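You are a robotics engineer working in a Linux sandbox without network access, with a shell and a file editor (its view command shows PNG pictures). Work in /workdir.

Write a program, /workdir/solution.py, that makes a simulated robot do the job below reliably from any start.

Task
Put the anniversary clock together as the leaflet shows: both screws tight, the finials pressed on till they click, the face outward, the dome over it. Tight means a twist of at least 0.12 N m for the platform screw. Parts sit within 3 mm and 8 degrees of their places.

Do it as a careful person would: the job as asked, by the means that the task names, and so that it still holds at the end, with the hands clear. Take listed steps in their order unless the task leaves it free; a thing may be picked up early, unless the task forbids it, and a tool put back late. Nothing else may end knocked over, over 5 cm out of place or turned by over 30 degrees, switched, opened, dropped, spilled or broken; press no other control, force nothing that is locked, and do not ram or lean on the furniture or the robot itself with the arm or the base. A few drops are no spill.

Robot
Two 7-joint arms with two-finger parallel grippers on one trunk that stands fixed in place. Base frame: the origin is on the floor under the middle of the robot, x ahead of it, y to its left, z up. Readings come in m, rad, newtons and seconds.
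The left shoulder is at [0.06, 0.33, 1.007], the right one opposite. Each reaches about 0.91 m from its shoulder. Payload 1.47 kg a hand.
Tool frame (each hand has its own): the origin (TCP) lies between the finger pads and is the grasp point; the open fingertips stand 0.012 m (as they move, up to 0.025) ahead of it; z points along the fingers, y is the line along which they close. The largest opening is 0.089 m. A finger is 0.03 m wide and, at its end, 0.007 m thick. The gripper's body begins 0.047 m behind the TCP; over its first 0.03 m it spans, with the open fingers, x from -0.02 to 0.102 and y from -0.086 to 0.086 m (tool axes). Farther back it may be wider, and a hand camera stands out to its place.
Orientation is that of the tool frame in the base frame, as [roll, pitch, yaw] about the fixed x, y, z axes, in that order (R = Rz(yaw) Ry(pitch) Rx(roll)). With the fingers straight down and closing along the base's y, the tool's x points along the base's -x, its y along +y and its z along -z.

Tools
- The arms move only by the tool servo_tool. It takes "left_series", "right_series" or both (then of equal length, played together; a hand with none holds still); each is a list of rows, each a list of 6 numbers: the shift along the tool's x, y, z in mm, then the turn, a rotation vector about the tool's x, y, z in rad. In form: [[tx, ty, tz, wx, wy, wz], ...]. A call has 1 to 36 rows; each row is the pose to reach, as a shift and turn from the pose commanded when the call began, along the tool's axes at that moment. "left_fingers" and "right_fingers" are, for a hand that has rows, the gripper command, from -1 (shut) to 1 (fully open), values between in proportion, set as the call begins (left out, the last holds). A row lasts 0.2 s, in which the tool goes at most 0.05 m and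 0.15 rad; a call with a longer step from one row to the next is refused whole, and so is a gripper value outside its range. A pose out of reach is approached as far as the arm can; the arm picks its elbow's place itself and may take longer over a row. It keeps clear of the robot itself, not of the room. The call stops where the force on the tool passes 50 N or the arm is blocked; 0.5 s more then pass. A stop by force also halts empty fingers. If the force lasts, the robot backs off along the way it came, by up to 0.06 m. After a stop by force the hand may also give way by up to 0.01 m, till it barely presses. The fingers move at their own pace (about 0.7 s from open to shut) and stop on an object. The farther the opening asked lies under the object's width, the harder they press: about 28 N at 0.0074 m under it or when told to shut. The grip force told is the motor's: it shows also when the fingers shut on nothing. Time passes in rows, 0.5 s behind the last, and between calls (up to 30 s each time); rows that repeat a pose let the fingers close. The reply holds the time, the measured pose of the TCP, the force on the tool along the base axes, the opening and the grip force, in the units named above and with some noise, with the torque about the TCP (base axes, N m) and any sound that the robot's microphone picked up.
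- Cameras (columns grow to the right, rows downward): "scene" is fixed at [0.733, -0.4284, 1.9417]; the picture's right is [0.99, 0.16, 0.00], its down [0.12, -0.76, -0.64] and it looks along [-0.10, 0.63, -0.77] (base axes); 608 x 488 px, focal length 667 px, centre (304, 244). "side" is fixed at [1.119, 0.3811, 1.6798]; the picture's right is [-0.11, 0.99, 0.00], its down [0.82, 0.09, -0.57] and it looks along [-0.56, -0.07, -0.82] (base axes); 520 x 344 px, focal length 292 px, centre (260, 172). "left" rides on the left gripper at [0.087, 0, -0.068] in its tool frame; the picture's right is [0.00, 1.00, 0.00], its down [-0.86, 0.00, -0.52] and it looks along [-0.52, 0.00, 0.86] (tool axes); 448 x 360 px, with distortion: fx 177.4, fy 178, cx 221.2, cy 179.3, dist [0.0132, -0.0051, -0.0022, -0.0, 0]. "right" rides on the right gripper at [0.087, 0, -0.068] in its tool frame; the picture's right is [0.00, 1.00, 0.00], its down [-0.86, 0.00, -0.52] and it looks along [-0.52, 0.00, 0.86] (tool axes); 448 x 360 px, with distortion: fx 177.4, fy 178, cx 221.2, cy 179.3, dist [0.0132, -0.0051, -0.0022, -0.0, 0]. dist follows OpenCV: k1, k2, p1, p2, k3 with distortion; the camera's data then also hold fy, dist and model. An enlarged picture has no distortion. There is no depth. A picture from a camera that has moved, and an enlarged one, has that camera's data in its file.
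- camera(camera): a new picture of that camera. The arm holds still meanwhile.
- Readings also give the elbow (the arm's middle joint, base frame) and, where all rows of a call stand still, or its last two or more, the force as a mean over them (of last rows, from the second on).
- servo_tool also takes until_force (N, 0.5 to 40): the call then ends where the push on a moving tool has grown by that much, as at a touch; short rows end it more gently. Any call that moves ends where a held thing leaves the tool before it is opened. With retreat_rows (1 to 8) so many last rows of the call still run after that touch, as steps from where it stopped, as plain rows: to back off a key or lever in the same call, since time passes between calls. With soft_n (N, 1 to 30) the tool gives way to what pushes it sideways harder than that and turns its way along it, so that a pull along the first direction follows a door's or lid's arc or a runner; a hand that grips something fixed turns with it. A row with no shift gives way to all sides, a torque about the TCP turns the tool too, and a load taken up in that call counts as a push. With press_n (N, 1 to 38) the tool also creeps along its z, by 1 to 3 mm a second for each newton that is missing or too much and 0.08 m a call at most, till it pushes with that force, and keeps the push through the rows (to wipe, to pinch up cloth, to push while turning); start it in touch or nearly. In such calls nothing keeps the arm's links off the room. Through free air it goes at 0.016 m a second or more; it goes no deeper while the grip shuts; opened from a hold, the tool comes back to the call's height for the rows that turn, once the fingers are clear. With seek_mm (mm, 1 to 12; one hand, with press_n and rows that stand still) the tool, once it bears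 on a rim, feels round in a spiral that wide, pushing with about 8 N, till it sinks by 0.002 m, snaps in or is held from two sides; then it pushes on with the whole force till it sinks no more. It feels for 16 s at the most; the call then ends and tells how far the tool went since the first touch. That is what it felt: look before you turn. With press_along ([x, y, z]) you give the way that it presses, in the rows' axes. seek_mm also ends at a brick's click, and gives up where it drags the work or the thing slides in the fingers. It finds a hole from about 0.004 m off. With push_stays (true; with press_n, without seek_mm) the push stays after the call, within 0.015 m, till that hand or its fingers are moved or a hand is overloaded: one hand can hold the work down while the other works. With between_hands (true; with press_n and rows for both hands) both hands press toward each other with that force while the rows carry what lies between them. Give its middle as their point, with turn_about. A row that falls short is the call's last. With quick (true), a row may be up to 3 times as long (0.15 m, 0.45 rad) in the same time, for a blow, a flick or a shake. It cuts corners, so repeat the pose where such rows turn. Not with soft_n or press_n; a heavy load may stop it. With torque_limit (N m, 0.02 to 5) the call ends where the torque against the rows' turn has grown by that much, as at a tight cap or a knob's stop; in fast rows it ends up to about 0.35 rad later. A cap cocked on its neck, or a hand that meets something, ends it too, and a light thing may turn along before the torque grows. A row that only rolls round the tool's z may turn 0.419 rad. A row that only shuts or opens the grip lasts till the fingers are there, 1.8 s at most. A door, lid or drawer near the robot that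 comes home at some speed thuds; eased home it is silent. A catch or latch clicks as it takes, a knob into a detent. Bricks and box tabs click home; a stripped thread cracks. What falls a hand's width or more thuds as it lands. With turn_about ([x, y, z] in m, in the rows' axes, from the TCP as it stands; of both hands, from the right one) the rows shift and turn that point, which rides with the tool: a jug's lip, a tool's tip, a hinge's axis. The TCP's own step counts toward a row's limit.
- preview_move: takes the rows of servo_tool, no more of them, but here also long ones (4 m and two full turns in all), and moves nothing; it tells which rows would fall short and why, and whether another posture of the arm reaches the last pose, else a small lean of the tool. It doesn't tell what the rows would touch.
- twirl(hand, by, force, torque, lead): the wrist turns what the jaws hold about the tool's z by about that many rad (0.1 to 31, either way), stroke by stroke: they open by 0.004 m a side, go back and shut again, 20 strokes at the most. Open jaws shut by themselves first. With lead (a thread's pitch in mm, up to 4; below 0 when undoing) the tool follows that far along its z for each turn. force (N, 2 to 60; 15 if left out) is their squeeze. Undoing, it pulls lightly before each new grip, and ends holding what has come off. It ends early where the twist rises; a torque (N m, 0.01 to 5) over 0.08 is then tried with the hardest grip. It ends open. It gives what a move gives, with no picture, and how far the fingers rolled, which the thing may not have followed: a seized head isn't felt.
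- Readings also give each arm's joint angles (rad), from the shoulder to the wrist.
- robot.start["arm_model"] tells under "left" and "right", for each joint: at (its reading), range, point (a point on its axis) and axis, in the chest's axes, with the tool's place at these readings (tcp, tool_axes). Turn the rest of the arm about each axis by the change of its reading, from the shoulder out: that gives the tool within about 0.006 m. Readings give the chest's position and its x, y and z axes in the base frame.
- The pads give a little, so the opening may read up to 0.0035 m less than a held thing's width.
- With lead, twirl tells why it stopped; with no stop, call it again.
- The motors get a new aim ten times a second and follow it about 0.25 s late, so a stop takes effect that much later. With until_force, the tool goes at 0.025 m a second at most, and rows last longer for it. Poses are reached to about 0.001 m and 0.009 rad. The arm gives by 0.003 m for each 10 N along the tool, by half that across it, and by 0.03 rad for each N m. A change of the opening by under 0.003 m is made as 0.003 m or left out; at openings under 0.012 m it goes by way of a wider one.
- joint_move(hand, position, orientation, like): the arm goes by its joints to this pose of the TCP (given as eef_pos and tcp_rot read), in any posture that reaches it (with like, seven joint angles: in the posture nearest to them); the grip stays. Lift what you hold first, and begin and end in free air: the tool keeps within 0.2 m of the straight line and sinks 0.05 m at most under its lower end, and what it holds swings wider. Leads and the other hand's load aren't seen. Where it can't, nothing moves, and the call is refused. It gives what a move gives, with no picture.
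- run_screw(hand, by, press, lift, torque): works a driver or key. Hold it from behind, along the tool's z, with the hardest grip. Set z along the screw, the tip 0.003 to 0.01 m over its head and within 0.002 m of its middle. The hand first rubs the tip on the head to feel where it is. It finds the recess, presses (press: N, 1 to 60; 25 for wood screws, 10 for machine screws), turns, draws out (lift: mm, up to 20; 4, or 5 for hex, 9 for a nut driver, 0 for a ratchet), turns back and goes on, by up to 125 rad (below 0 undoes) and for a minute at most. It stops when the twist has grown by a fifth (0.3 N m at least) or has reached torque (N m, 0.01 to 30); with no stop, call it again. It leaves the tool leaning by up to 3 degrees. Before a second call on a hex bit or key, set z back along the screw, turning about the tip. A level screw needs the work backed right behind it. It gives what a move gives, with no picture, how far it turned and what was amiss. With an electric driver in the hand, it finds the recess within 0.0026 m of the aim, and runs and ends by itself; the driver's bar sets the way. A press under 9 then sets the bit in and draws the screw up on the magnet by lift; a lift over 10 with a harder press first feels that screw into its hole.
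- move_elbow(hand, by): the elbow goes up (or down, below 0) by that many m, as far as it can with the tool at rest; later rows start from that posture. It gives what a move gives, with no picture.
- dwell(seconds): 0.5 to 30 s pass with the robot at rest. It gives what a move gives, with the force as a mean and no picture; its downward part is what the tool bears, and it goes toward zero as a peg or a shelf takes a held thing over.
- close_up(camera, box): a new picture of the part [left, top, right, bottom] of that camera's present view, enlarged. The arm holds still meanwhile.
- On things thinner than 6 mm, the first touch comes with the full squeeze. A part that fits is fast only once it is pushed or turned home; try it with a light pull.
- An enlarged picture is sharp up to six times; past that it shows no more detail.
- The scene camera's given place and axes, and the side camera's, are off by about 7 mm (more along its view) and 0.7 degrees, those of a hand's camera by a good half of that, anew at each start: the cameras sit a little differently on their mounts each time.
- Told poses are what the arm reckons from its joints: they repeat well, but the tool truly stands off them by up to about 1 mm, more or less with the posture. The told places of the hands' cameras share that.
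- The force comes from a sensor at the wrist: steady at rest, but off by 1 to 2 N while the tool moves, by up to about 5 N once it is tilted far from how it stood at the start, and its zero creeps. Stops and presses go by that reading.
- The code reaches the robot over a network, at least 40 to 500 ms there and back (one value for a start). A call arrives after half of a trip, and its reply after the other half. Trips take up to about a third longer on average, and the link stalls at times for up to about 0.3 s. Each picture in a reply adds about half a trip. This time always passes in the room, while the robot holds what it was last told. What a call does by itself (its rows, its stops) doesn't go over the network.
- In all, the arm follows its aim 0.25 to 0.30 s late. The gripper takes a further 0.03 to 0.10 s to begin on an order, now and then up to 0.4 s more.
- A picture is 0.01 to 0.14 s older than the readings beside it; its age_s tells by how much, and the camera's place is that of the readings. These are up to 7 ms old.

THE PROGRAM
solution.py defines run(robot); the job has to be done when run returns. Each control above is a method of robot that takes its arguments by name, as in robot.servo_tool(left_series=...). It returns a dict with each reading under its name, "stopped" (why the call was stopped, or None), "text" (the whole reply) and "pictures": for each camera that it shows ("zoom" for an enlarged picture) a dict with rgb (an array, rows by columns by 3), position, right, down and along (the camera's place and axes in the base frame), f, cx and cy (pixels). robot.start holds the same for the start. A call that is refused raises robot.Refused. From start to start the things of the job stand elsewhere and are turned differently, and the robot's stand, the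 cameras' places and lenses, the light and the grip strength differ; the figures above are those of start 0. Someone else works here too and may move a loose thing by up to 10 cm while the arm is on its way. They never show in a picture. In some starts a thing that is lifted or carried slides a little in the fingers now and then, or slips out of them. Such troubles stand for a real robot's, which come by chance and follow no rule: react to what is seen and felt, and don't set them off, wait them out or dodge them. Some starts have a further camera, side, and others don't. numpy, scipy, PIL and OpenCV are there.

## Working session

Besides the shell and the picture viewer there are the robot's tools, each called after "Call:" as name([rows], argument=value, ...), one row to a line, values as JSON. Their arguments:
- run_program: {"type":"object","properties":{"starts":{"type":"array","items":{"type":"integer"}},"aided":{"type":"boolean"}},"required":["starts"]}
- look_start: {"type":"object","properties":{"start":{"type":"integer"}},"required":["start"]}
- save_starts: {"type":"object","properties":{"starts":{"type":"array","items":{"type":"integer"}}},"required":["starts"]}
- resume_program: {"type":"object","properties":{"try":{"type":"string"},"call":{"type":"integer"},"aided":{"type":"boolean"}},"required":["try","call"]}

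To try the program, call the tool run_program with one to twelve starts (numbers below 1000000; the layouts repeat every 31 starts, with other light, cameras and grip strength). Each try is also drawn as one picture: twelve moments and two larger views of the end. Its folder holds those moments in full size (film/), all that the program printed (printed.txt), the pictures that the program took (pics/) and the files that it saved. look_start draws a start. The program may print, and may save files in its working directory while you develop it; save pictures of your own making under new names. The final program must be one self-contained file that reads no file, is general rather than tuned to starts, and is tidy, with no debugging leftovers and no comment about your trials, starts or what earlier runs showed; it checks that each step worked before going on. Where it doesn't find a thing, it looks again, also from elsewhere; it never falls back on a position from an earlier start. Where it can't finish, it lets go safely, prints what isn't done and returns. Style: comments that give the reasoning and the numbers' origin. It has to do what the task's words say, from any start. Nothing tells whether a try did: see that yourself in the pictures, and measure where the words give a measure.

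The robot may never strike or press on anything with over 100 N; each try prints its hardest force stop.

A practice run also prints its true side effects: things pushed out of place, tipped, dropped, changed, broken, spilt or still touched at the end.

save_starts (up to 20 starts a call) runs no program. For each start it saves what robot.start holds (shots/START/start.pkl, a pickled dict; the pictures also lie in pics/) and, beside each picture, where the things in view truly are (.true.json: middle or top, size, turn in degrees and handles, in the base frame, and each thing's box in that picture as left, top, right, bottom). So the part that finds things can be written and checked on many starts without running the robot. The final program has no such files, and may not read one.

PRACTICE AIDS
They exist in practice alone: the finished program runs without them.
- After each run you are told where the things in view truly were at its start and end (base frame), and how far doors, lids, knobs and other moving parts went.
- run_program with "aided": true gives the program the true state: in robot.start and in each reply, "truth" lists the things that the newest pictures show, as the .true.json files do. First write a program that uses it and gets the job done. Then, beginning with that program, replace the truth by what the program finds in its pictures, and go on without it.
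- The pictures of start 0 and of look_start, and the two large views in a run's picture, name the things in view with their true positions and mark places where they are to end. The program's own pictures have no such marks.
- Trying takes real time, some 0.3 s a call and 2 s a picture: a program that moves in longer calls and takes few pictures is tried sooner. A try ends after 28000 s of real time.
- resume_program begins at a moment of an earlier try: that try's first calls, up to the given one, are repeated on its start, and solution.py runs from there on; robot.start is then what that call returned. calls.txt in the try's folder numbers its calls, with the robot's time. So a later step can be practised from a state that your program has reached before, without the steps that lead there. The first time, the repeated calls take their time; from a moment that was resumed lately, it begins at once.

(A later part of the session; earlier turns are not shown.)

```bash
cd /workdir; cat src/h_hands.py
```

```text
# ---------------------------------------------------------------- looking, picking up and putting down

class Hands:
    def __init__(self, robot):
        self.robot, self.link = robot, Link(robot)
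        self.arms = [Arm(self.link, name) for name in HANDS]
        self.lens = {name: robot.start["pictures"][name] for name in HANDS}
        self.world = None

    # ------------------------------------------------------------ moving

    def room(self, arm, but=(), extra=None):
        """What is in this arm's way; unless told otherwise, the other hand is taken to be at rest."""
        return Room(self.world, [*but, *(arm.held or ())[:1]], [(HAND, self.other(arm).rest)] if extra is None else extra)

    def other(self, arm):
        return self.arms[arm is self.arms[0]]

    def move(self, arm, *stations, **options):
        why = arm.go(*stations, **options)
        if why:
            raise Stuck(f"the {arm.name} arm stopped: {why}")

    def cross_over(self, arm, goal, *then, opening=None):
        other = self.other(arm)
        beside = [(HAND, other.pose)] + [(thing.solid, other.pose @ pose) for thing, pose in filter(None, [other.held])]
        up, postures, down = route(arm, self.room(arm, extra=beside), goal, max(arm.opening, opening or 0))
        if up:
            self.move(arm, *up)
        for joints in postures:
            arm.swing_to(joints)
        self.move(arm, *down, *then, opening=opening)

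    def park(self, arm):
        if norm((arm.pose - arm.rest)[:3, 3]) > 0.02:
            self.cross_over(arm, arm.rest)

    def travel(self, arm, goal, *then, opening=None):
        self.park(self.other(arm))
        try:
            self.cross_over(arm, goal, *then, opening=opening)
        except NoWay:    # from the rest there may be one
            self.park(arm)
            self.cross_over(arm, goal, *then, opening=opening)

    # ------------------------------------------------------------ pictures

    def enlarged(self, arm, centre, half):
        """An undistorted picture of a part of the hand camera's field: its centre and half its height in pixels."""
        size = np.array(self.lens[arm.name]["rgb"].shape[1::-1])
        half = np.clip(half, size[1] / 12, size[1] / 2) * size / size[1]
        centre = np.clip(centre, half, size - half)
        box = [int(round(v)) for v in (*(centre - half), *(centre + half))]
        # A picture is older than the pose told with it, so it only counts if the arm has not moved meanwhile.
        before = (arm.pose @ CAMERA_MOUNT)[:3, 3]
        for _ in range(5):
            picture = self.robot.close_up(camera=arm.name, box=box)["pictures"]["zoom"]
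            if norm(picture["position"] - before) < 0.35 * MM:
                break
            before = np.array(picture["position"])
        return picture

    def view(self, arm, picture):
        view = View(picture, arm.eye)
        view.hidden_by = [(fingers(arm.opening), view.tool)]
        return view

    def snap(self, arm, point, radius):
        lens = self.lens[arm.name]
        x, y, z = apply(inv(arm.pose @ CAMERA_MOUNT @ arm.eye.offset), point)
        scale = lens["f"] / max(z, 0.03)
        centre = np.array([lens["cx"] + x * scale, lens["cy"] + y * scale])
        return self.view(arm, self.enlarged(arm, centre, radius * scale * np.hypot(1, np.hypot(x, y) / z)))

    def panorama(self, arm):
        """The hand camera's field above the fingers, three times as sharp, from six enlarged pictures."""
        lens, whole = self.lens[arm.name], None
        height, width = lens["rgb"].shape[:2]
        for place in itertools.product((1 / 6, 3 / 6, 5 / 6), (1 / 6, 3 / 6)):
            tile = self.enlarged(arm, np.multiply(place, (width, height)), height / 6 + 3)
            whole = whole or dict(tile, rgb=np.zeros((2 * height, 3 * width, 3), np.uint8),
                                  **{key: 3 * lens[key] for key in ("f", "cx", "cy")})
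            s = whole["f"] / tile["f"]
            to_whole = np.array([[s, 0, whole["cx"] - s * tile["cx"]], [0, s, whole["cy"] - s * tile["cy"]]])
            cv2.warpAffine(tile["rgb"], to_whole, (3 * width, 2 * height), whole["rgb"], borderMode=cv2.BORDER_TRANSPARENT)
        return self.view(arm, whole)

    def vantage(self, arm, point, radius, earlier=(), distance=None, slant=0.6, bearings=(0, -0.35), facing=UP):
        """A pose from which the camera sees a place freely, and from another side than the earlier views.

        About 35 degrees off the vertical is best: from straight above, flat brass glares white.
        """
        room, out = self.room(arm), azimuth(point - arm.shoulder)
        tools = np.array([arm.posed(point, np.sin(lean) * level(out + side) - np.cos(lean) * UP, twist)
                          for lean, side in [(0, 0)] + list(itertools.product((0.3, 0.55, 0.8, 1.05), (-1, -0.5, 0, 0.5, 1)))
                          for twist in np.arange(-2.4, 2.5, 0.4)])
        options = []
        for far, bearing in itertools.product((1, 1.25, 1.6, 2.1), bearings):
            way = far * (distance or max(0.15, 0.09 + 1.3 * radius))
            T = tools.copy()
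            T[:, :3, 3] = point - T[:, :3, :3] @ apply(CAMERA_MOUNT, way * np.array([0, np.sin(bearing), np.cos(bearing)]))
            sight = (T @ CAMERA_MOUNT)[:, :3, 3] - point
            sight /= lengths(sight)[:, None]
            cost = (arm.strain(T) + 2 * np.abs(np.arccos(sight[:, 2]) - slant) + 1.5 * (far - 1)
                    + 0.5 * lengths(T[:, :3, 3] - arm.pose[:3, 3]) + 8 * np.maximum(0.35 - np.abs(sight @ facing), 0))
            cost[(T[:, 2, :3] @ hand_shape(FULL_OPENING)[1].T).min(1) + T[:, 2, 3] < self.world.unseen] = np.inf
            for view in earlier:
                cost += 3 * np.maximum(0.8 - np.arccos(np.clip(sight @ unit(view.pose[:3, 3] - point), -1, 1)), 0)
            options += [(c, pose, s, way) for c, pose, s in zip(cost, T, sight) if np.isfinite(c)]
        best = np.inf, None
        for cost, T, sight, way in sorted(options, key=lambda option: option[0]):
            if cost >= best[0]:
                break
            along = (room.coarse - point) @ sight
            aside = lengths(room.coarse - point - np.outer(along, sight))
            cost += 2 * ((along > radius + 0.008) & (along < way) & (aside < min(radius, 0.02) + 0.006)).any()
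            if (cost < best[0] and room.free(arm, T, FULL_OPENING if arm.held is None else arm.opening) > 0.015
                    and room.suits(arm, T)):
                best = cost, T
        if best[1] is None:
            raise Trouble("no place to look from")
        return best[1]

    def look(self, arm, point, radius, earlier=(), margin=0.012, **wishes):
        self.travel(arm, self.vantage(arm, point, radius, earlier, **wishes), opening=None if arm.held else FULL_OPENING)
        return self.snap(arm, point, radius + margin)

    def refit(self, thing, views, prior=FREE, reach=3 * MM, pose=None):
        """The thing's pose by these views, and how much of its outline they bear out."""
        others = self.world.near(thing.middle, thing.solid.radius + 0.06, [thing] + [a.held[0] for a in self.arms if a.held])
        guess = thing.pose if pose is None else pose
        pose, share = fit(thing.solid, guess, views, prior, others, reach)
        if thing.solid is DOME:    # from above, its thin ring is seen edge-on and hardly shows
            share = max(share, fit(KNOB, pose, views, belief([3e-4] * 3 + [1e-3] * 3), others, MM)[1])
        if thing.solid is FACE and sum(dial_shows(view, pose, others) for view in views) < -0.08:
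            share = 0.0
        if thing.kind.round:    # its spin doesn't show, and must not wander
            pose = pose @ turn(z=-to_row(inv(guess) @ pose)[5])
        return pose, share

    # ------------------------------------------------------------ picking up and putting down

    def pick(self, plan, views):
        arm, grip, thing = plan.arm, plan.grip, plan.thing
        spin = inv(thing.pose) @ plan.taken
        self.travel(arm, backed(plan.taken @ grip.pose, 0.04),
                    backed(plan.taken @ grip.pose, 0.022), opening=grip.width + plan.spare + 0.01)
        # A last look, for someone may have moved it meanwhile.
        view = self.snap(arm, thing.middle, thing.solid.radius + 0.008)
        pose, share = self.refit(thing, views + [view], self.resting_belief(thing.pose))
        _, there = self.refit(thing, [view], belief([3e-4] * 3 + [0.02] * 3), MM, pose)
        self.note("last look", thing, pose, [view], share, there)
        if there < (0.2 if thing.solid is SCREW else 0.3):    # steel has faint edges on the grey table
            raise Trouble(f"the {thing.kind.name} is no longer where it was")
        thing.pose = pose
        goal = pose @ spin @ grip.pose
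        self.move(arm, backed(goal, 0.02), backed(goal, 0.012), opening=grip.width + plan.spare, step=0.008)
        self.grasp(plan, pose @ spin)
        self.move(arm, backed(arm.aim, 0.012), backed(arm.aim, 0.04), step=0.012)

    def grasp(self, plan, pose):
        """The last stretch to a part that has this pose, and the grip."""
        arm, grip, thing, goal = plan.arm, plan.grip, plan.thing, pose @ plan.grip.pose
        grip.cost += 0.7    # unless it works now, another grip is tried next
        if arm.go(goal, step=2 * MM, until_force=4) and norm(arm.pose[:3, 3] - goal[:3, 3]) > 2 * MM:
            raise Trouble(f"the fingers met something on their way to the {thing.kind.name}")
        arm.grip(0 if grip.rough else max(grip.width - 0.008, 0))
        self.note("grip", thing.kind.name, grip.width, arm.opening, to_row(inv(goal) @ arm.pose) * 1000)
        if grip.rough:
            grip.width = max(arm.opening, 4 * MM)
        if abs(arm.opening - grip.width) > (4.5 if thing.solid is SCREWDRIVER else 2) * MM:    # its handle isn't round
            raise Trouble(f"the fingers closed to {arm.opening / MM:.1f} mm on the {thing.kind.name}")
        grip.cost -= 0.7
        # The pads centre the part and square it up; only its place and lean in their plane stay as they were.
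        at_point = inv(grip.pose) @ shift(*grip.point)
        at_point[:3, :3] = np.eye(3)
        error = to_row(inv(at_point) @ inv(arm.pose) @ goal @ at_point) * [1, 0, 1, 0, 1, 0]
        arm.gripped = at_point @ from_row(error) @ inv(at_point) @ inv(grip.pose)
        arm.held, arm.plan, arm.width = (thing, arm.gripped), plan, arm.opening

    def meeting(self, giver, plan):
        """A pose of the held part that suits both hands, and its spin in the taking one.

        It lies low, off the clock and well inside the table's edge, so that little would come of it if the part fell.
        """
        taker, room, options = plan.arm, self.room(giver, extra=()), []
        driver, rim = plan.thing.solid is SCREWDRIVER, ConvexHull(self.world.top).equations
        turns = np.concatenate([frame([0, 0, 0], np.sin(tilt) * level(s * bearing) + np.cos(tilt) * UP, UP) @ ROUND
                                for tilt in ((0.6, 0.8, 1.0) if driver else (0.8, 1.0, 1.2, 1.4))
                                for bearing in (1.6, 2.0, 2.4) for s in SIDES])
        for *place, height in itertools.product((0.46, 0.54, 0.62, 0.68, 0.74), np.arange(-0.12, 0.29, 0.08), (0.14, 0.2, 0.26, 0.34)):
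            poses, inside = shift(*place, self.world.table + height) @ turns, -(rim[:, :2] @ place + rim[:, 2]).max()
            risk = 4 * height + 8 * max(0.18 - inside, 0) + 15 * max(0.15 - norm(place - self.base.middle[:2]), 0)
            for spin in spins(4) if driver else spins(4)[1::2]:    # the driver's handle has four flats
                hands = (giver, poses @ inv(giver.held[1])), (taker, poses @ spin @ plan.grip.pose)
                cost = sum(np.maximum(arm.strain(T), arm.strain(T @ shift(z=-0.08))) + T[:, 2, 2]
                           + np.where(T[:, 1, 2] * arm.shoulder[1] < -0.1, 0, np.inf) for arm, T in hands)
                options += [(cost[k] + risk, poses[k], spin) for k in np.argsort(cost)[:12:3] if np.isfinite(cost[k])]
        for _, pose, spin in sorted(options, key=lambda option: option[0]):
            if all(room.free(arm, T, 0.05) > 0.015 and room.suits(arm, T)
                   for arm, at in ((giver, pose @ inv(giver.held[1])), (taker, pose @ spin @ plan.grip.pose))
                   for T in (at, at @ shift(z=-0.08))):
                self.note("meeting", pose[:3, 3] * 1000, pose[:3, 2], _)
                return pose, spin
        raise Trouble("no place where the hands can meet")

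    def hand_over(self, giver):
        plan = giver.plan.passes_to
        taker, (pose, spin) = plan.arm, self.meeting(giver, plan)
        self.travel(giver, pose @ inv(giver.held[1]))
        (self.sight_blade if plan.thing.solid is SCREWDRIVER else self.feel_hold)(giver)
        pose = giver.pose @ giver.held[1] @ spin
        self.cross_over(taker, *[pose @ plan.grip.pose @ shift(z=-back) for back in (0.08, 0.035)], opening=plan.grip.width + 0.016)
        try:
            self.grasp(plan, self.sight_offer(plan, pose) if plan.thing.solid is SCREW else pose)
            plan.passes_to = giver.plan
        finally:    # one hand keeps it, whatever happens
            free = giver if taker.held else taker
            free.held = None
            free.grip(free.opening + 0.016)
            self.move(free, free.aim @ shift(z=-0.08), step=0.015)
        return taker

    def sight_offer(self, plan, pose):
        """The two arms disagree by a millimetre or two, so the taking hand looks at the screw from two sides."""
        arm, giver, views = plan.arm, self.other(plan.arm), []
        for aside, back, opening in ((-0.06, 0.03, 0.04), (0, 0.008, 0.02)):
            self.move(arm, pose @ plan.grip.pose @ shift(aside, 0, -back), opening=opening, step=0.015)
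            views.append(self.snap(arm, apply(pose, SCREW.middle), 0.014))
        prior, behind = belief([0.002] * 3 + [0.03, 0.03, 1e-3]), [(fingers(giver.opening), giver.pose)]
        seen, share = max((fit(SCREW, pose @ shift(*np.multiply(off, 1.2 * MM)), views, prior, behind, 1.5 * MM)
                           for off in [np.zeros(3), *np.eye(3), *-np.eye(3)]), key=lambda fitted: fitted[1])
        self.note("offer", plan.thing, seen, views, share, to_row(inv(pose) @ seen) * 1000)
        if share < 0.4:
            raise Trouble("the screw does not show in the other hand")
        pose = shift(*apply(seen, plan.grip.point) - apply(pose, plan.grip.point)) @ pose
        self.move(arm, pose @ plan.grip.pose @ shift(z=-0.008), opening=plan.grip.width + OPEN_BY)
        return pose

    def put_back(self, arm, look=True):
        if arm.plan.grip in FROM_BEHIND:
            arm = self.hand_over(arm)
        self.set_down(arm, arm.plan.taken, look)

    @staticmethod
    def resting_belief(pose):
        return FLAT if abs(pose[2, 2]) > 0.99999 else FREE

    def pads(self, arm):
        """The tool's axes at the pinched place, in the held part's frame."""
< truncated lines 251-300 >
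...lan.grip.width, arm.opening) + LET_GO_BY)
        self.move(arm, backed(arm.aim, 0.01), backed(arm.aim, 0.04), step=0.015)

    def set_down(self, arm, pose, look=True):
        def tool(height):
            return raised(pose @ inv(arm.held[1]), height)

        self.travel(arm, tool(0.03), tool(0.014))
        if look and not arm.plan.grip.rough:
            self.in_hand(arm)
        self.move(arm, tool(0.012))
        lowest = apply(pose, arm.held[0].solid.points)
        aloft = (lowest[:, 2] - self.world.ground(lowest)).min() > 0.004 and arm.held[0].solid is WEIGHT
        why = arm.go(tool(0 if aloft else -0.003), step=1.5 * MM, until_force=3)
        self.note("set down", bool(why), (arm.pose[:3, 3] - tool(0)[:3, 3]) * 1000)
        self.let_go(arm)

    def note(self, *what):
        pass


# ---------------------------------------------------------------- taking stock

DESK = 0.74     # a desk's usual height; only for the first search, after which it is measured


class Scout(Hands):
    def __init__(self, robot):
        super().__init__(robot)
        self.base, self.vantages, self.sightings = None, {}, []
        self.blanks = []    # places where a close look did not bear out a find

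    def glance(self):
        """Find the boards roughly, with all cameras as they stand."""
        pictures = self.robot.start["pictures"]
        for _ in range(3):
            poses = find_boards([View(picture, Eye()) for picture in pictures.values()], DESK + BOARD_THICK)
            if poses:
                self.world = World(DESK)
                self.world.boards = [Thing(solid, T) for solid, T in zip((LEFT_BOARD, RIGHT_BOARD), poses)]
                self.settle_in()
                return
            pictures = {name: self.robot.camera(camera=name)["pictures"][name] for name in pictures}
        raise Trouble("the two boards are nowhere to be seen")

    def settle_in(self):
        """Each hand rests above everything, and as far to its own side as the walls allow.

        Where the robot stands askew to the table, the nearer arm has room behind it, back to the other shoulder.
        """
        ahead = [apply(inv(self.world.centre), arm.shoulder)[1] for arm in self.arms]
        for arm, own in zip(self.arms, ahead):
            arm.rear += max(own - min(ahead) - 0.1, 0)
            rests = [arm.posed(arm.shoulder + 0.4 * level(np.sign(arm.shoulder[1]) * bearing) + 0.2 * UP, -UP, 0)
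                     for bearing in np.arange(0.3, -0.45, -0.1)]
            arm.rest = max(rests, key=lambda T: min(self.room(arm, extra=()).free(arm, T, FULL_OPENING), 0.015))

    def nearer_arm(self, point):
        return min(self.arms, key=lambda arm: norm(arm.shoulder - point))

    def sight_fingers(self, arm, opening):
        """The fingers are the camera's best yardstick: they stand at a known place, right where the work is."""
        arm.grip(opening)
        view = self.snap(arm, apply(arm.pose, [0, 0, 0.008]), opening / 2 + 0.022)
        (solid, pose), view.hidden_by = view.hidden_by[0], []
        self.sightings.append(Sighting(solid, pose, belief([1e-5] * 6), [view]))

    def overview(self, afresh):
        """Two panoramas of each third of the table, the outer ones by their own hands; afresh, from other sides than before."""
        views, thirds = [], [apply(self.world.centre, [along, 0.02, 0]) for along in (-0.28, 0, 0.28)]
        for k in sorted(range(3), key=lambda k: min(norm(thirds[k] - arm.pose[:3, 3]) for arm in self.arms)):
            arm = [self.arms[0], self.nearer_arm(thirds[1]), self.arms[1]][k]
            earlier = self.vantages.get(k, [])[-2:] if afresh else []
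            for opening in (0.05, 0.02):
                vantage = self.vantage(arm, thirds[k], 0.02, earlier, distance=0.42, slant=0.4, bearings=(-0.25,))
                self.travel(arm, vantage, opening=FULL_OPENING)
                views.append(self.panorama(arm))
                earlier.append(views[-1])
                if k not in self.vantages:
                    self.sight_fingers(arm, opening)
            self.vantages[k] = earlier
        return views

    def measure_boards(self, views):
        world = self.world
        poses = find_boards(views, world.table + BOARD_THICK) or [board.pose for board in world.boards]
        prior = belief([0.02, 0.02, 1e-4 if self.base else 0.02, 1e-3, 1e-3, 0.1])
        if self.base:
            for board, pose in zip(world.boards, poses):
                board.pose = fit(board.solid, pose, views, prior, reach=0.012, rounds=6)[0]
            return
        boards = [Sighting(board.solid, pose, prior, views) for board, pose in zip(world.boards, poses)]
        calibrate(boards, 0.014)
        self.sightings += boards
        calibrate(self.sightings, 0.006)
        # A board's dark side blends with its edge, which makes it seem a millimetre lower than it is.
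        self.set_table(np.mean([board.pose[2, 3] for board in boards]) + MM - BOARD_THICK, boards)
        around = np.vstack([apply(board.pose, 1.15 * board.solid.cloud) for board in boards])
        for eye in {view.eye for view in views}:
            samples = [view.tones[..., 2][tuple(pixels[view.inside(pixels)].astype(int).T[::-1])]
                       for view in views if view.eye is eye for pixels in [view.project(around)]]
            eye.table_red = np.percentile(np.concatenate(samples), 40)

    def set_table(self, height, boards):
        self.world.table = height
        for board, seen in zip(self.world.boards, boards):
            board.pose = raised(seen.pose, height + BOARD_THICK - seen.pose[2, 3])

    def sight_base(self, base):
        """The base's pose by three close views. Only its rods and what is on them tell its turn, so every turn is tried."""
        arm, views = self.nearer_arm(base.middle), []
        for _ in range(3):
            views.append(self.look(arm, base.middle, 0.075, views))
        load = [(thing.solid, inv(base.pose) @ thing.pose) for thing in self.world.parts if thing.host]
        upper = Solid([Piece(apply(T, piece.points) / MM, piece.stuff)
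                       for solid, T in [(RODS, np.eye(4))] + load for piece in solid.pieces])
        near = self.world.near(base.middle, 0.15, [thing for thing in self.world.parts if thing.host or thing is base])
        pose, share = fit(DISC, upright(base.pose), views, belief([0.005] * 3 + [1e-3] * 3), near, 4 * MM)
        if share < 0.4:
            raise Trouble("the base is not where it was")
        pose, share = max((fit(upper, pose @ turn(z=yaw), views, belief([2e-4] * 3 + [1e-3, 1e-3, 0.1]), [(DISC, pose)], rounds=3)
                           for yaw in np.radians(np.arange(-90, 90, 6))), key=lambda fitted: fitted[1])
        self.note("base turn", Thing(upper, pose), pose, views, share, to_row(inv(base.pose) @ pose) * 1000)
        if share < 0.3:
            raise Trouble("the base's rods are not to be seen")
        return pose, views

    def adopt_base(self, base):
        """The close views of the base also settle the table's height and the rest of the camera's offset."""
        pose, views = self.sight_base(base)
        boards, prior, others = self.sightings[-2:], belief([0.005, 0.005, 0.005, 1e-3, 1e-3, 0.1]), []
        with contextlib.suppress(Trouble):
            for _ in range(3):
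                others.append(self.look(self.other(self.nearer_arm(base.middle)), base.middle, 0.075, others))
        # Each arm has its own errors, so each gets its own pose of the base.
        self.sightings += [Sighting(BASE, pose, prior, seen) for seen in (others, views)]
        calibrate(self.sightings, 3 * MM)
        calibrate(self.sightings, 2 * MM)
        self.note("bases", (self.sightings[-1].pose - self.sightings[-2].pose)[:3, 3] * 1000, len(others), [to_row(arm.eye.offset) * 1000 for arm in self.arms])
        base.pose = self.sightings[-1].pose
        self.set_table(base.pose[2, 3], boards)
        self.base = base

    def follow_base(self, pose, noise):
        """Believe a new pose of the base only if it differs by more than the noise of the views that gave it."""
        ends = [(s * ROD * MM, 0, 0) for s in SIDES]
        if lengths((apply(pose, ends) - apply(self.base.pose, ends))[:, :2]).max() > noise:
            self.world.shift_with_load(self.base, raised(pose, self.base.pose[2, 3] - pose[2, 3]))

    def survey(self, afresh=False):
        """Find anew where everything is; only what is already fitted on the base is kept."""
        world = self.world
        world.doubt()
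        views = self.overview(afresh)
        self.measure_boards(views)
        self.take_stock(views)
        if len(world.parts) < sum(kind.count for kind in KINDS.values()) or not world.scenery:
            self.take_stock(views + self.overview(True))
        if not (world.scenery and self.loose(KINDS["base"]) and any(thing.solid is DOME for thing in world.parts)):
            raise Trouble("the base, the dome or the leaflet is nowhere to be seen")
        world.unseen = 0.0
        if self.base:
            self.follow_base(self.sight_base(self.base)[0], MM)
        else:
            self.adopt_base(self.loose(KINDS["base"])[0])

    def take_stock(self, views):
        world = self.world
        coarse = Search(world, views, world.centre[:3, 3], 0.7, 4 * MM)
        world.top = coarse.table_top()
        coarse.keep_to(world.top)
        for board in world.boards:
            coarse.explain(board)
        world.scenery = list(filter(None, [coarse.leaflet()])) or world.scenery
        world.parts = [thing for thing in world.parts if thing.host]
        search = Search(world, views, world.centre[:3, 3], 0.6, 1.5 * MM)
        search.keep_to(world.top, *world.scenery)
        for thing in world.boards + world.scenery:
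            search.explain(thing, 2 * MM if thing in world.boards else 8 * MM)

        base = next(search.parts([KINDS["base"]]), None)
        if self.base:
            if base:    # its turn doesn't show from afar
                self.follow_base(shift(*(base.pose - self.base.pose)[:3, 3]) @ self.base.pose, 3 * MM)
            base = self.base
        world.parts += [base] if base else []
        for thing in world.parts:
            search.explain(thing)
        dome = search.dome()
        small = [kind for name, kind in KINDS.items() if name not in ("base", "dome")]
        for thing in itertools.chain(filter(None, [dome]), search.parts(small)):
            world.parts.append(thing)
            search.explain(thing)
        # Finds beyond the kit's count are glints or shadows: the least clear go, and those that failed a close look.
        for kind in small:
            found = sorted((thing for thing in world.parts if thing.kind is kind), key=self.credit, reverse=True)
            for thing in found[kind.count:]:
                world.parts.remove(thing)
        self.note("survey", views)

    def credit(self, thing):
        too_far = norm((thing.middle - self.nearer_arm(thing.middle).shoulder)[:2]) > 0.9
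        return thing.share + 9 * bool(thing.host) - 0.3 * (too_far + sum(norm(thing.middle - place) < 0.01 for place in self.blanks))

    def loose(self, kind):
        return [thing for thing in self.world.parts if thing.kind is kind and not thing.host]

    def examine(self, arm, thing):
        """Settle a part's pose from two sides, and from a third if those leave doubt."""
        views = []
        for enough in (None, 0.62, 0.4):
            views.append(self.look(arm, thing.middle, thing.solid.radius, views,
                                   facing=thing.pose[:3, 1] if thing.solid is FACE else UP))
            if enough:
                pose, share = self.likeliest_pose(thing, views)
                self.note("examine", thing, pose, views, share)
                if share > enough or share > 0.4 and thing.solid.radius > 0.02:
                    thing.pose = pose
                    return views
        self.blanks.append(thing.middle)
        raise Trouble(f"the {thing.kind.name} is not where it was")

    def likeliest_pose(self, thing, views):
        """Try the other ways of lying too, which look alike from afar."""
        def merit(fitted):
            points = apply(fitted[0], thing.solid.points)
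            ground = self.world.ground(points.mean(0) + [(x, y, 0) for x in (-0.006, 0.006) for y in (-0.006, 0.006)]).min()
            # A screw's plain underside is little more than the flange's rim, which fits an upright screw as well.
            plain = thing.solid is SCREW and fitted[0][2, 2] < -0.9
            return fitted[1] - 100 * max(ground - 1.5 * MM - points[:, 2].min(), 0) - 0.1 * plain

        kind, turns = thing.kind, spins(2) if thing.solid is FACE else spins(1)
        pose, _ = max((self.refit(thing, views, reach=4 * MM, pose=raised(thing.pose @ spin, lift))
                       for lift in (0, 0.006, -0.006) for spin in turns), key=merit)
        middle = pose @ shift(*thing.solid.middle)
        rivals = [pose, thing.pose]
        if kind.name in ("weight", "screw"):
            rivals += [shift(*middle[:3, 3] - apply(T, thing.solid.middle)) @ T for T in rough_poses(kind, 3)]
            places = [thing.middle, middle[:3, 3]]
            if len(views) > 2:    # two views left doubt, so search more widely
                places += [thing.middle + 3.5 * MM * level(way) for way in np.arange(6) * np.pi / 3]
            for _ in range(2):    # even in a wrong rest, the best fit comes nearer to the right place
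                fits = [self.refit(thing, views, self.resting_belief(T), 3 * MM, shift(*place[:2], self.world.ground(place)) @ T)
                        for T in rough_poses(kind, 3) for place in places]
                rivals += [T for T, _ in fits]
                places = [apply(max(fits, key=merit)[0], thing.solid.middle)]
        elif kind.name == "movement":
            rivals.append(middle @ turn(z=np.pi) @ shift(*-thing.solid.middle))
        elif kind.name == "platform":    # its faces differ only by the pins, which can't fail to show if they are on top
            down, up = sorted((pose, pose @ shift(z=PLATFORM_THICK * MM) @ turn(x=np.pi)), key=lambda T: T[2, 2])
            pins = fit(PLATE_PINS, up, views, belief([5e-4] * 3 + [0.01] * 3), [(PLATE, up)], 1.5 * MM)[1]
            self.note("pins", pins)
            rivals = [up if pins > 0.35 else down]
        pose, share = max((self.refit(thing, views, self.resting_belief(T), 1.5 * MM, T) for T in rivals), key=merit)
        # A part that stands nearly upright stands quite upright, unless that fits clearly worse.
        if abs(pose[2, 2]) > 0.99:
            about = shift(*apply(pose, thing.solid.middle))
            level_pose = about @ swing(np.sign(pose[2, 2]) * pose[:3, 2], UP) @ inv(about) @ pose
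            level_pose, level_share = self.refit(thing, views, FLAT, MM, level_pose)
            if level_share > share - 0.04:
                pose, share = level_pose, level_share
        return pose, merit((pose, share))
```

```bash
cd /workdir; sed -n 249,302p src/h_hands.py; cat src/g_find.py
```

```text
    def pads(self, arm):
        """The tool's axes at the pinched place, in the held part's frame."""
        return inv(arm.gripped) @ shift(*apply(arm.gripped, arm.plan.grip.point))

    @staticmethod
    def feel_hold(arm):
        thing = arm.held[0]
        if arm.opening < max(arm.plan.grip.width - 7 * MM, MM):    # the fingers have closed on nothing
            arm.held = None
        if abs(arm.opening - arm.width) > (4 if thing.solid is SCREWDRIVER else 2.5) * MM or not arm.held:
            raise Trouble(f"the {thing.kind.name} has slipped")

    def in_hand(self, arm):
        """Look at the held part, and allow for any slide in the fingers."""
        if arm.held[0].solid is SCREWDRIVER:
            return self.sight_blade(arm)
        self.feel_hold(arm)
        thing, pose, pads = arm.held[0], arm.gripped, self.pads(arm)
        view = self.snap(arm, apply(arm.pose @ pose, thing.solid.middle), thing.solid.radius + 0.008)
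        held, reach = view.tool @ pose, 1.5 * MM + 0.03 * thing.solid.radius
        seen, share = self.refit(thing, [view], belief([4e-4, 2e-4, 8e-4, 0.005, 0.01, 0.005], pads), reach, held)
        if share < 0.55:
            # It may have slid down or swung. One view shows little of that, so it has to fit clearly better.
            prior = belief([8e-4, 2e-4, 15e-4, 0.008, 0.04, 0.008], pads)
            slid = max((self.refit(thing, [view], prior, reach, backed(held @ pads, -drop * MM) @ turn(y=lean) @ inv(pads))
                        for drop in (0, 3, 6, 9) for lean in (0, 0.12, -0.12)), key=lambda fitted: fitted[1])
            if slid[1] > max(share + 0.18, 0.66):
                seen, share = slid
                arm.gripped = inv(view.tool) @ seen
        if share < 0.25:
            raise Trouble(f"the {thing.kind.name} does not sit in the fingers as it was taken")
        self.note("in hand", thing, seen, [view], share, to_row(inv(pads) @ inv(pose) @ inv(view.tool) @ seen @ pads) * 1000)
        arm.held = thing, inv(view.tool) @ seen

    def sight_blade(self, arm):
        """The screwdriver may have swung between the pads; its blade shows best by how much."""
        self.feel_hold(arm)
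        (driver, before), pads = arm.held, self.pads(arm)
        view = self.snap(arm, apply(arm.pose @ before, BLADE.middle), 0.02)
        prior, held = belief([1e-4, 1e-4, 1e-4, 0.02, 0.04, 0.02], pads), view.tool @ before
        guesses = [held @ pads @ turn(x, y) @ inv(pads) for x in (-0.015, 0.015) for y in np.arange(-0.12, 0.13, 0.03)]
        pose, share = max((fit(BLADE, T, [view], prior, [(HANDLE, T)], 2 * MM, spacing=3) for T in guesses),
                          key=lambda fitted: fitted[1] - 10 * norm((fitted[0] - held)[:3, 3]))
        self.note("blade", Thing(BLADE, pose), pose, [view], share, (pose - held)[:3, 3] * 1000)
        if share < 0.42:
            raise Trouble("the driver's blade is not where it should be")
        arm.held = driver, inv(view.tool) @ pose

    def let_go(self, arm):
        (thing, pose), arm.held = arm.held, None
        thing.pose = arm.pose @ pose
        arm.grip(max(arm.plan.grip.width, arm.opening) + LET_GO_BY)
        self.move(arm, backed(arm.aim, 0.01), backed(arm.aim, 0.04), step=0.015)

# ---------------------------------------------------------------- finding things on the table

class Chart:
    """A level square as a picture: its columns run along the base's x, its rows along y."""

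    def __init__(self, centre, half, step):
        self.step, self.z, self.n = step, centre[2], 2 * int(half / step) + 1
        self.corner = np.array(centre[:2]) - step * (self.n // 2)

    def place(self, pixels):
        pixels = np.asarray(pixels, float)
        return np.concatenate([self.corner + self.step * pixels, np.full((*pixels.shape[:-1], 1), self.z)], -1)

    def places(self):
        return self.place(np.stack(np.meshgrid(np.arange(self.n), np.arange(self.n)), -1))

    def about(self, point, half):
        """The rows and columns round a point."""
        column, row = np.clip((point[:2] - self.corner) / self.step, 0, self.n - 1)
        return tuple(slice(max(int(c - half / self.step), 0), int(c + half / self.step) + 1) for c in (row, column))

    def lay(self, view, image):
        """An image of that view, as if all that it shows were painted on the square; zero where it shows nothing."""
        return cv2.remap(image, view.project(self.places).astype(np.float32), None, cv2.INTER_LINEAR)

    def cast(self, view, points):
        """Where points come to lie in such an image."""
        eye = view.pose[:3, 3]
        on_square = eye + (points - eye) * ((self.z - eye[2]) / np.minimum(points[:, 2:] - eye[2], -0.02))
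        return (on_square[:, :2] - self.corner) / self.step


def paint(image, pixels, value, margin=0):
    ring = cv2.convexHull((np.clip(pixels, -3e4, 3e4) * 16).astype(np.int32))
    cv2.fillConvexPoly(image, ring, value, cv2.LINE_8, 4)
    if margin:
        cv2.polylines(image, [ring], True, value, max(int(2 * margin), 1), cv2.LINE_8, 4)


def grown(mask, by):
    size = 2 * int(round(by)) + 1
    return cv2.dilate(mask.astype(np.uint8), cv2.getStructuringElement(cv2.MORPH_ELLIPSE, (size, size))) > 0


def blueness(view):
    """From 0 to 1. Blue exceeds red by 0.14 of their sum on the boards, and by 0.02 at most on table and walls."""
    r, _, b = cv2.split(view.smooth)
    ratio = (b - r) / (b + r + 16)
    return np.clip((ratio - np.percentile(ratio, 70) - 0.03) / 0.05, 0, 1)


def find_boards(views, height):
    """Poses of the left and the right board, to about 10 mm; None unless both show."""
    chart = Chart([0.5, 0, height], 1.0, 5 * MM)
    blue = np.max([chart.lay(view, blueness(view)) for view in views], axis=0)
    small = Chart([0, 0, 0], 0.23, chart.step)
    yaws, scores = np.radians(np.arange(0, 90, 2)), []
    for yaw in yaws:
        out = (np.abs(apply(turn(z=-yaw), small.places))[..., :2].max(-1) - 0.1325).astype(np.float32)
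        inside, rim = out < 0, (out > 0) & (out < 0.03)
        scores.append(cv2.filter2D(blue, -1, np.float32(inside / inside.sum() - rim / rim.sum())))
    score, found = np.max(scores, axis=0), []
    for _ in range(2):
        row, column = np.unravel_index(score.argmax(), score.shape)
        if score[row, column] < 0.35:
            return None
        found.append((chart.place([column, row]), yaws[np.array(scores)[:, row, column].argmax()], score[row, column]))
        score[lengths(chart.places - found[-1][0]) < 0.27] = 0
    left, right = sorted(found, key=lambda board: -azimuth(board[0]))
    return [max((shift(*place) @ turn(z=yaw) @ quarter for quarter in spins(4)), key=lambda T: T[:3, 0] @ (right[0] - left[0]))
            for place, yaw, _ in (left, right)]


def match_kernel(image, chart, half, shape, yaws):
    """The best score and pose of a level pattern; shape gives its weights from x and y in its own frame."""
    places, best = Chart([0, 0, 0], half, chart.step).places, (-np.inf, None)
    for yaw in yaws:
        x, y, _ = np.moveaxis(apply(turn(z=-yaw), places), -1, 0)
        within, without = shape(x, y)
        scores = cv2.filter2D(image, -1, np.float32(within / within.sum() - without / without.sum()),
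                              borderType=cv2.BORDER_CONSTANT)
        if scores.max() > best[0]:
            best = scores.max(), shift(*chart.place(np.unravel_index(scores.argmax(), scores.shape)[::-1])) @ turn(z=yaw)
    return best


def rough_poses(kind, steps=1):
    """The ways in which a part may be met with, so many times 15 degrees apart."""
    rests = list(kind.rests) + {
        "face": [np.eye(4)],    # in its holder
        "platform": [raised(kind.rests[0], 0.0095), kind.resting(10), kind.resting(20, 90)]}.get(kind.name, [])
    return [yaw @ rest for rest in rests for yaw in ROUND[:1 if kind.round and abs(rest[2, 2]) > 0.999 else None:steps]]


class Search:
    """Views laid onto one chart of the table, in which parts are told by their silhouettes.

    What stands out from the ground is its redness, (r - g) / (r + g). Counted from the green table's,
    it is -0.02 on the boards, 0.035 on steel and paper and over 0.07 on brass and wood.
    """

    def __init__(self, world, views, centre, half, step):
        self.world, self.chart = world, Chart([*centre[:2], world.table + 4 * MM], half, step)
        self.views, self.red, self.open = views, [], []
        for view in views:
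            # The hand fills the picture from 9 degrees under the camera's axis down.
            shown = view.rgb.any(2) & (np.arange(view.size[1])[:, None] < view.centre[1] + 0.16 * view.f)
            steep = lengths(self.chart.places - view.pose[:3, 3]) < 1.7 * (view.pose[2, 3] - self.chart.z)
            red = self.chart.lay(view, view.tones[..., 2]) - view.eye.table_red
            # The table's own tint drifts by up to 0.02 with the angle of view.
            cells = cv2.resize(red, None, fx=step / 0.009, fy=step / 0.009, interpolation=cv2.INTER_AREA)
            self.red.append(red - cv2.resize(np.clip(ndimage.percentile_filter(cells, 30, 9), -0.003, 0.02), red.shape))
            self.open.append(np.float32((self.chart.lay(view, np.float32(shown)) > 0.99) & steep))

    def keep_to(self, top, leaflet=None):
        """Heed only what lies within this outline of the table's top, and not under the leaflet's easel."""
        mask = np.zeros_like(self.open[0])
        paint(mask, (top - self.chart.corner) / self.chart.step, 1)
        if leaflet:
            mask = np.float32(~grown(mask == 0, 0.008 / self.chart.step))    # the outline may take in a strip of floor
            easel = apply(leaflet.pose, [(s * x, y, 0) for s in SIDES for x, y in ((0.21, 0), (0.28, 0.03), (0.4, 0.4))])
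            paint(mask, (easel[:, :2] - self.chart.corner) / self.chart.step, 0)
        self.open = [weights * mask for weights in self.open]

    def explain(self, thing, margin=2 * MM):
        """From now on, pass over the pixels that a known thing accounts for."""
        for view, red, weights in zip(self.views, self.red, self.open):
            for glass in thing.solid.clear:    # it tints what lies behind it
                tint = np.zeros_like(red)
                paint(tint, self.chart.cast(view, apply(thing.pose, glass.points)), 0.011)
                red += tint
            left = np.ones_like(weights)
            for piece in thing.solid.pieces:
                ground = piece.stuff == BLUE
                paint(left, self.chart.cast(view, apply(thing.pose, piece.points)), int(ground),
                      0 if ground else margin / self.chart.step)
            weights *= left

    def clues(self, k, steel, window=np.s_[:]):
        """+1 where view k shows that stuff, -1 where it shows bare ground, 0 where it can't tell."""
        scale = ([0.008, 0.028, 0.06, 0.09], [-1, 1, 1, -0.5]) if steel else ([0.008, 0.03, 0.07], [-1, 0.7, 1])
        return np.float32(np.interp(self.red[k][window], *scale) * self.open[k][window])

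    def mean_red(self):
        return np.float32(sum(np.clip(red, -0.03, 0.06) * weights for red, weights in zip(self.red, self.open))
                          / np.maximum(sum(self.open), 1))

    # ------------------------------------------------------------ the large things

    def table_top(self):
        """Round the largest patch that is neither reddish, as floor and walls are, nor dark in any view."""
        other = sum(self.open) == 0
        for view, red, weights in zip(self.views, self.red, self.open):
            light = self.chart.lay(view, view.smooth[..., 1])
            other |= (weights > 0) & ((red > 0.015) | (light < 0.55 * np.median(light[weights > 0])))
        bare = np.uint8(~grown(cv2.medianBlur(np.uint8(other), 3), 0.01 / self.chart.step))
        # The boards stand on it, and their wooden edges must not cut it in two.
        boards = np.vstack([apply(board.pose, board.solid.points) for board in self.world.boards])
        paint(bare, (boards[:, :2] - self.chart.corner) / self.chart.step, 1, 0.022 / self.chart.step)
        labels, _ = ndimage.label(bare)
        largest = grown(labels == np.bincount(labels[labels > 0]).argmax(), 0.008 / self.chart.step)
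        return self.chart.place(cv2.convexHull(cv2.findNonZero(np.uint8(largest)))[:, 0])[:, :2]

    def leaflet(self):
        """By its lower edge: paper behind it, and bare table before it and beyond its ends."""
        def shape(x, y):
            sheet = (np.abs(x) < 0.21) & (y > 0) & (y < 0.025)
            return sheet, (np.abs(x) < 0.25) & (np.abs(y) < 0.025) & ~sheet

        facing = azimuth(self.world.centre[:3, 0])
        score, pose = match_kernel(self.mean_red(), self.chart, 0.26, shape, facing + np.radians(np.arange(-30, 31, 1.5)))
        prior = belief([0.02, 0.01, 0.002, 0.03, 0.002, 0.05])
        return score > 0.02 and Thing(LEAFLET, fit(LEAFLET, raised(pose, -4 * MM), self.views, prior, (), 0.015, spacing=10)[0])

    def dome(self):
        """By the brass ring at its foot; the glass hardly shows."""
        def shape(x, y):
            off = np.abs(np.hypot(x, y) - 0.063)
            return off < 0.002, (off > 0.005) & (off < 0.009)

        score, pose = match_kernel(self.mean_red(), self.chart, 0.075, shape, [0])
        pose[2, 3] = self.world.ground(apply(pose, DOME.points)).max()
        pose, share = fit(DOME, pose, self.views_of(pose[:3, 3], 0.06), reach=0.01, rounds=6)
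        return score > 0.008 and share > 0.3 and part("dome", pose)

    # ------------------------------------------------------------ the parts

    def agreement(self, places):
        """From -1 to 1: how much the views agree that something not yet explained is at these places."""
        total, count = 0, 0
        for view, red, weights in zip(self.views, self.red, self.open):
            at = np.float32(self.chart.cast(view, places.reshape(-1, 3)).reshape(*places.shape[:-1], 2))
            red, weights = (cv2.remap(image, at, None, cv2.INTER_LINEAR) for image in (red, weights))
            total, count = total + np.clip((red - 0.018) / 0.01, -1, 1) * weights, count + weights
        return np.float32(total / np.maximum(count, 1.4))

    def stands_alone(self, point):
        """Up to 2: how clearly something shows within 2 mm of a point, and nothing 10 mm from it."""
        within, without = self.agreement(point + np.multiply.outer([0.002, 0.01], ROUND[:, :3, 0])).mean(1)
        return within - without

    def sites(self):
        """Where the views agree on something low over the ground, the bulkiest first."""
        step, sites = self.chart.step, []
        for height in (4 * MM, 22 * MM):
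            places = self.chart.places.copy()
            places[..., 2] = self.world.ground(places) + height
            filled = np.float32(cv2.GaussianBlur(self.agreement(places), (0, 0), 1.5 * MM / step) > 0.5)
            bulk = cv2.GaussianBlur(filled, (0, 0), 6 * MM / step) * filled
            peaks, found = (bulk == ndimage.maximum_filter(bulk, int(0.014 / step))) & (bulk > 0.06), []
            for place in places[peaks][np.argsort(-bulk[peaks])]:
                found += [place] * all(norm(place - other) > 0.008 for other in found)
            sites += found
        return sites

    def views_of(self, point, radius):
        """The nearest three views in which something round a point is still open to question."""
        window = self.chart.about(point, radius)
        views = [view for view, weights in zip(self.views, self.open) if weights[window].mean() > 0.15]
        return sorted(views, key=lambda view: norm(view.pose[:3, 3] - point))[:3]

    def match(self, solid, poses, reach):
        """The best of these poses, each shifted by up to reach: by what area the views favour it, and the pose."""
        chart, r, best = self.chart, int(reach / self.chart.step), (0.0, None)
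        middle = apply(poses[0], solid.middle)
        shown = [self.views.index(view) for view in self.views_of(middle, solid.radius)]
        window = chart.about(middle, 2.5 * solid.radius + reach + 0.01)
        corner = np.array([window[1].start, window[0].start])
        clues = {k: self.clues(k, solid is SCREW, window) for k in shown}
        pieces = [piece for piece in solid.pieces if piece.stuff != HOLE]
        points, cuts = np.vstack([piece.points for piece in pieces]), np.cumsum([len(piece.points) for piece in pieces])
        for T in poses:
            gain = np.zeros((2 * r + 1,) * 2)
            for k in shown:
                pixels = chart.cast(self.views[k], apply(T, points)) - corner
                low, high = np.floor(pixels.min(0)).astype(int), np.ceil(pixels.max(0)).astype(int) + 1
                if (low >= r).all() and (high + r <= clues[k].shape[::-1]).all():
                    mask = np.zeros((high - low)[::-1], np.float32)
                    for ring in np.split(pixels - low, cuts[:-1]):
                        paint(mask, ring, 1)
                    gain += cv2.matchTemplate(clues[k][low[1] - r:high[1] + r, low[0] - r:high[0] + r], mask, cv2.TM_CCORR)
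            gain *= chart.step ** 2 / max(len(shown), 1)
            if gain.max() > best[0]:
                row, column = np.unravel_index(gain.argmax(), gain.shape)
                best = gain.max(), shift((column - r) * chart.step, (row - r) * chart.step) @ T
        return best

    def identify(self, site, kinds):
        """The part that accounts best for what shows at a site, if its edges bear it out."""
        foot, rivals = shift(*site[:2], self.world.ground(site)), []
        for kind in kinds:
            solid = kind.solid
            _, T = self.match(solid, [foot @ pose for pose in rough_poses(kind)], 0.6 * solid.radius + 4 * MM)
            if T is not None:
                about = shift(*apply(T, solid.middle))
                # Near a board's edge it may stand at either height.
                grounds = np.unique(self.world.ground((about @ spins(8) @ shift(x=0.008))[:, :3, 3]))
                rivals.append((*self.match(solid, [raised(about @ turn(z=a) @ inv(about) @ T, ground - foot[2, 3])
                                                   for a in (0, -0.09, 0.09) for ground in grounds], 7 * MM), kind))
        best = 0.0, None
        for gain, T, kind in sorted(rivals, key=lambda rival: -rival[0]):
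            if gain > max(best[0], 15 * MM ** 2):
                middle, small = apply(T, kind.solid.middle), kind.solid.radius < 0.02
                prior = belief([0.004, 0.004, 0.0006] + [0.03 if small else 0.3] * 2 + [0.3], inv(T) @ shift(*middle))
                T, share = fit(kind.solid, T, self.views_of(middle, kind.solid.radius), prior,
                               self.world.near(middle, kind.solid.radius + 0.06), 5 * MM, spacing=3)
                if share > 0.35 and gain * share ** 2 > best[0]:
                    best = gain * share ** 2, part(kind.name, T, share)
        # From afar, steel has hardly an edge on the grey table; but it shows as a lone spot.
        thing, screw, spot = best[1], KINDS["screw"], 0.3 * self.stands_alone(site)
        if not thing and screw in kinds and spot > 0.42:
            thing = part("screw", foot @ screw.rests[0], spot)
        if thing and thing.kind is screw:
            thing.share = max(thing.share, spot)
        return thing

    def parts(self, kinds):
        """Find one part after another; the caller explains each before it asks for the next."""
        for site in self.sites():
            for _ in range(3):
                near = site + Chart([0, 0, 0], 2 * MM, MM).places
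                thing = self.agreement(near).mean() > 0.3 and self.identify(site, kinds)
                if not thing:
                    break
                yield thing
```

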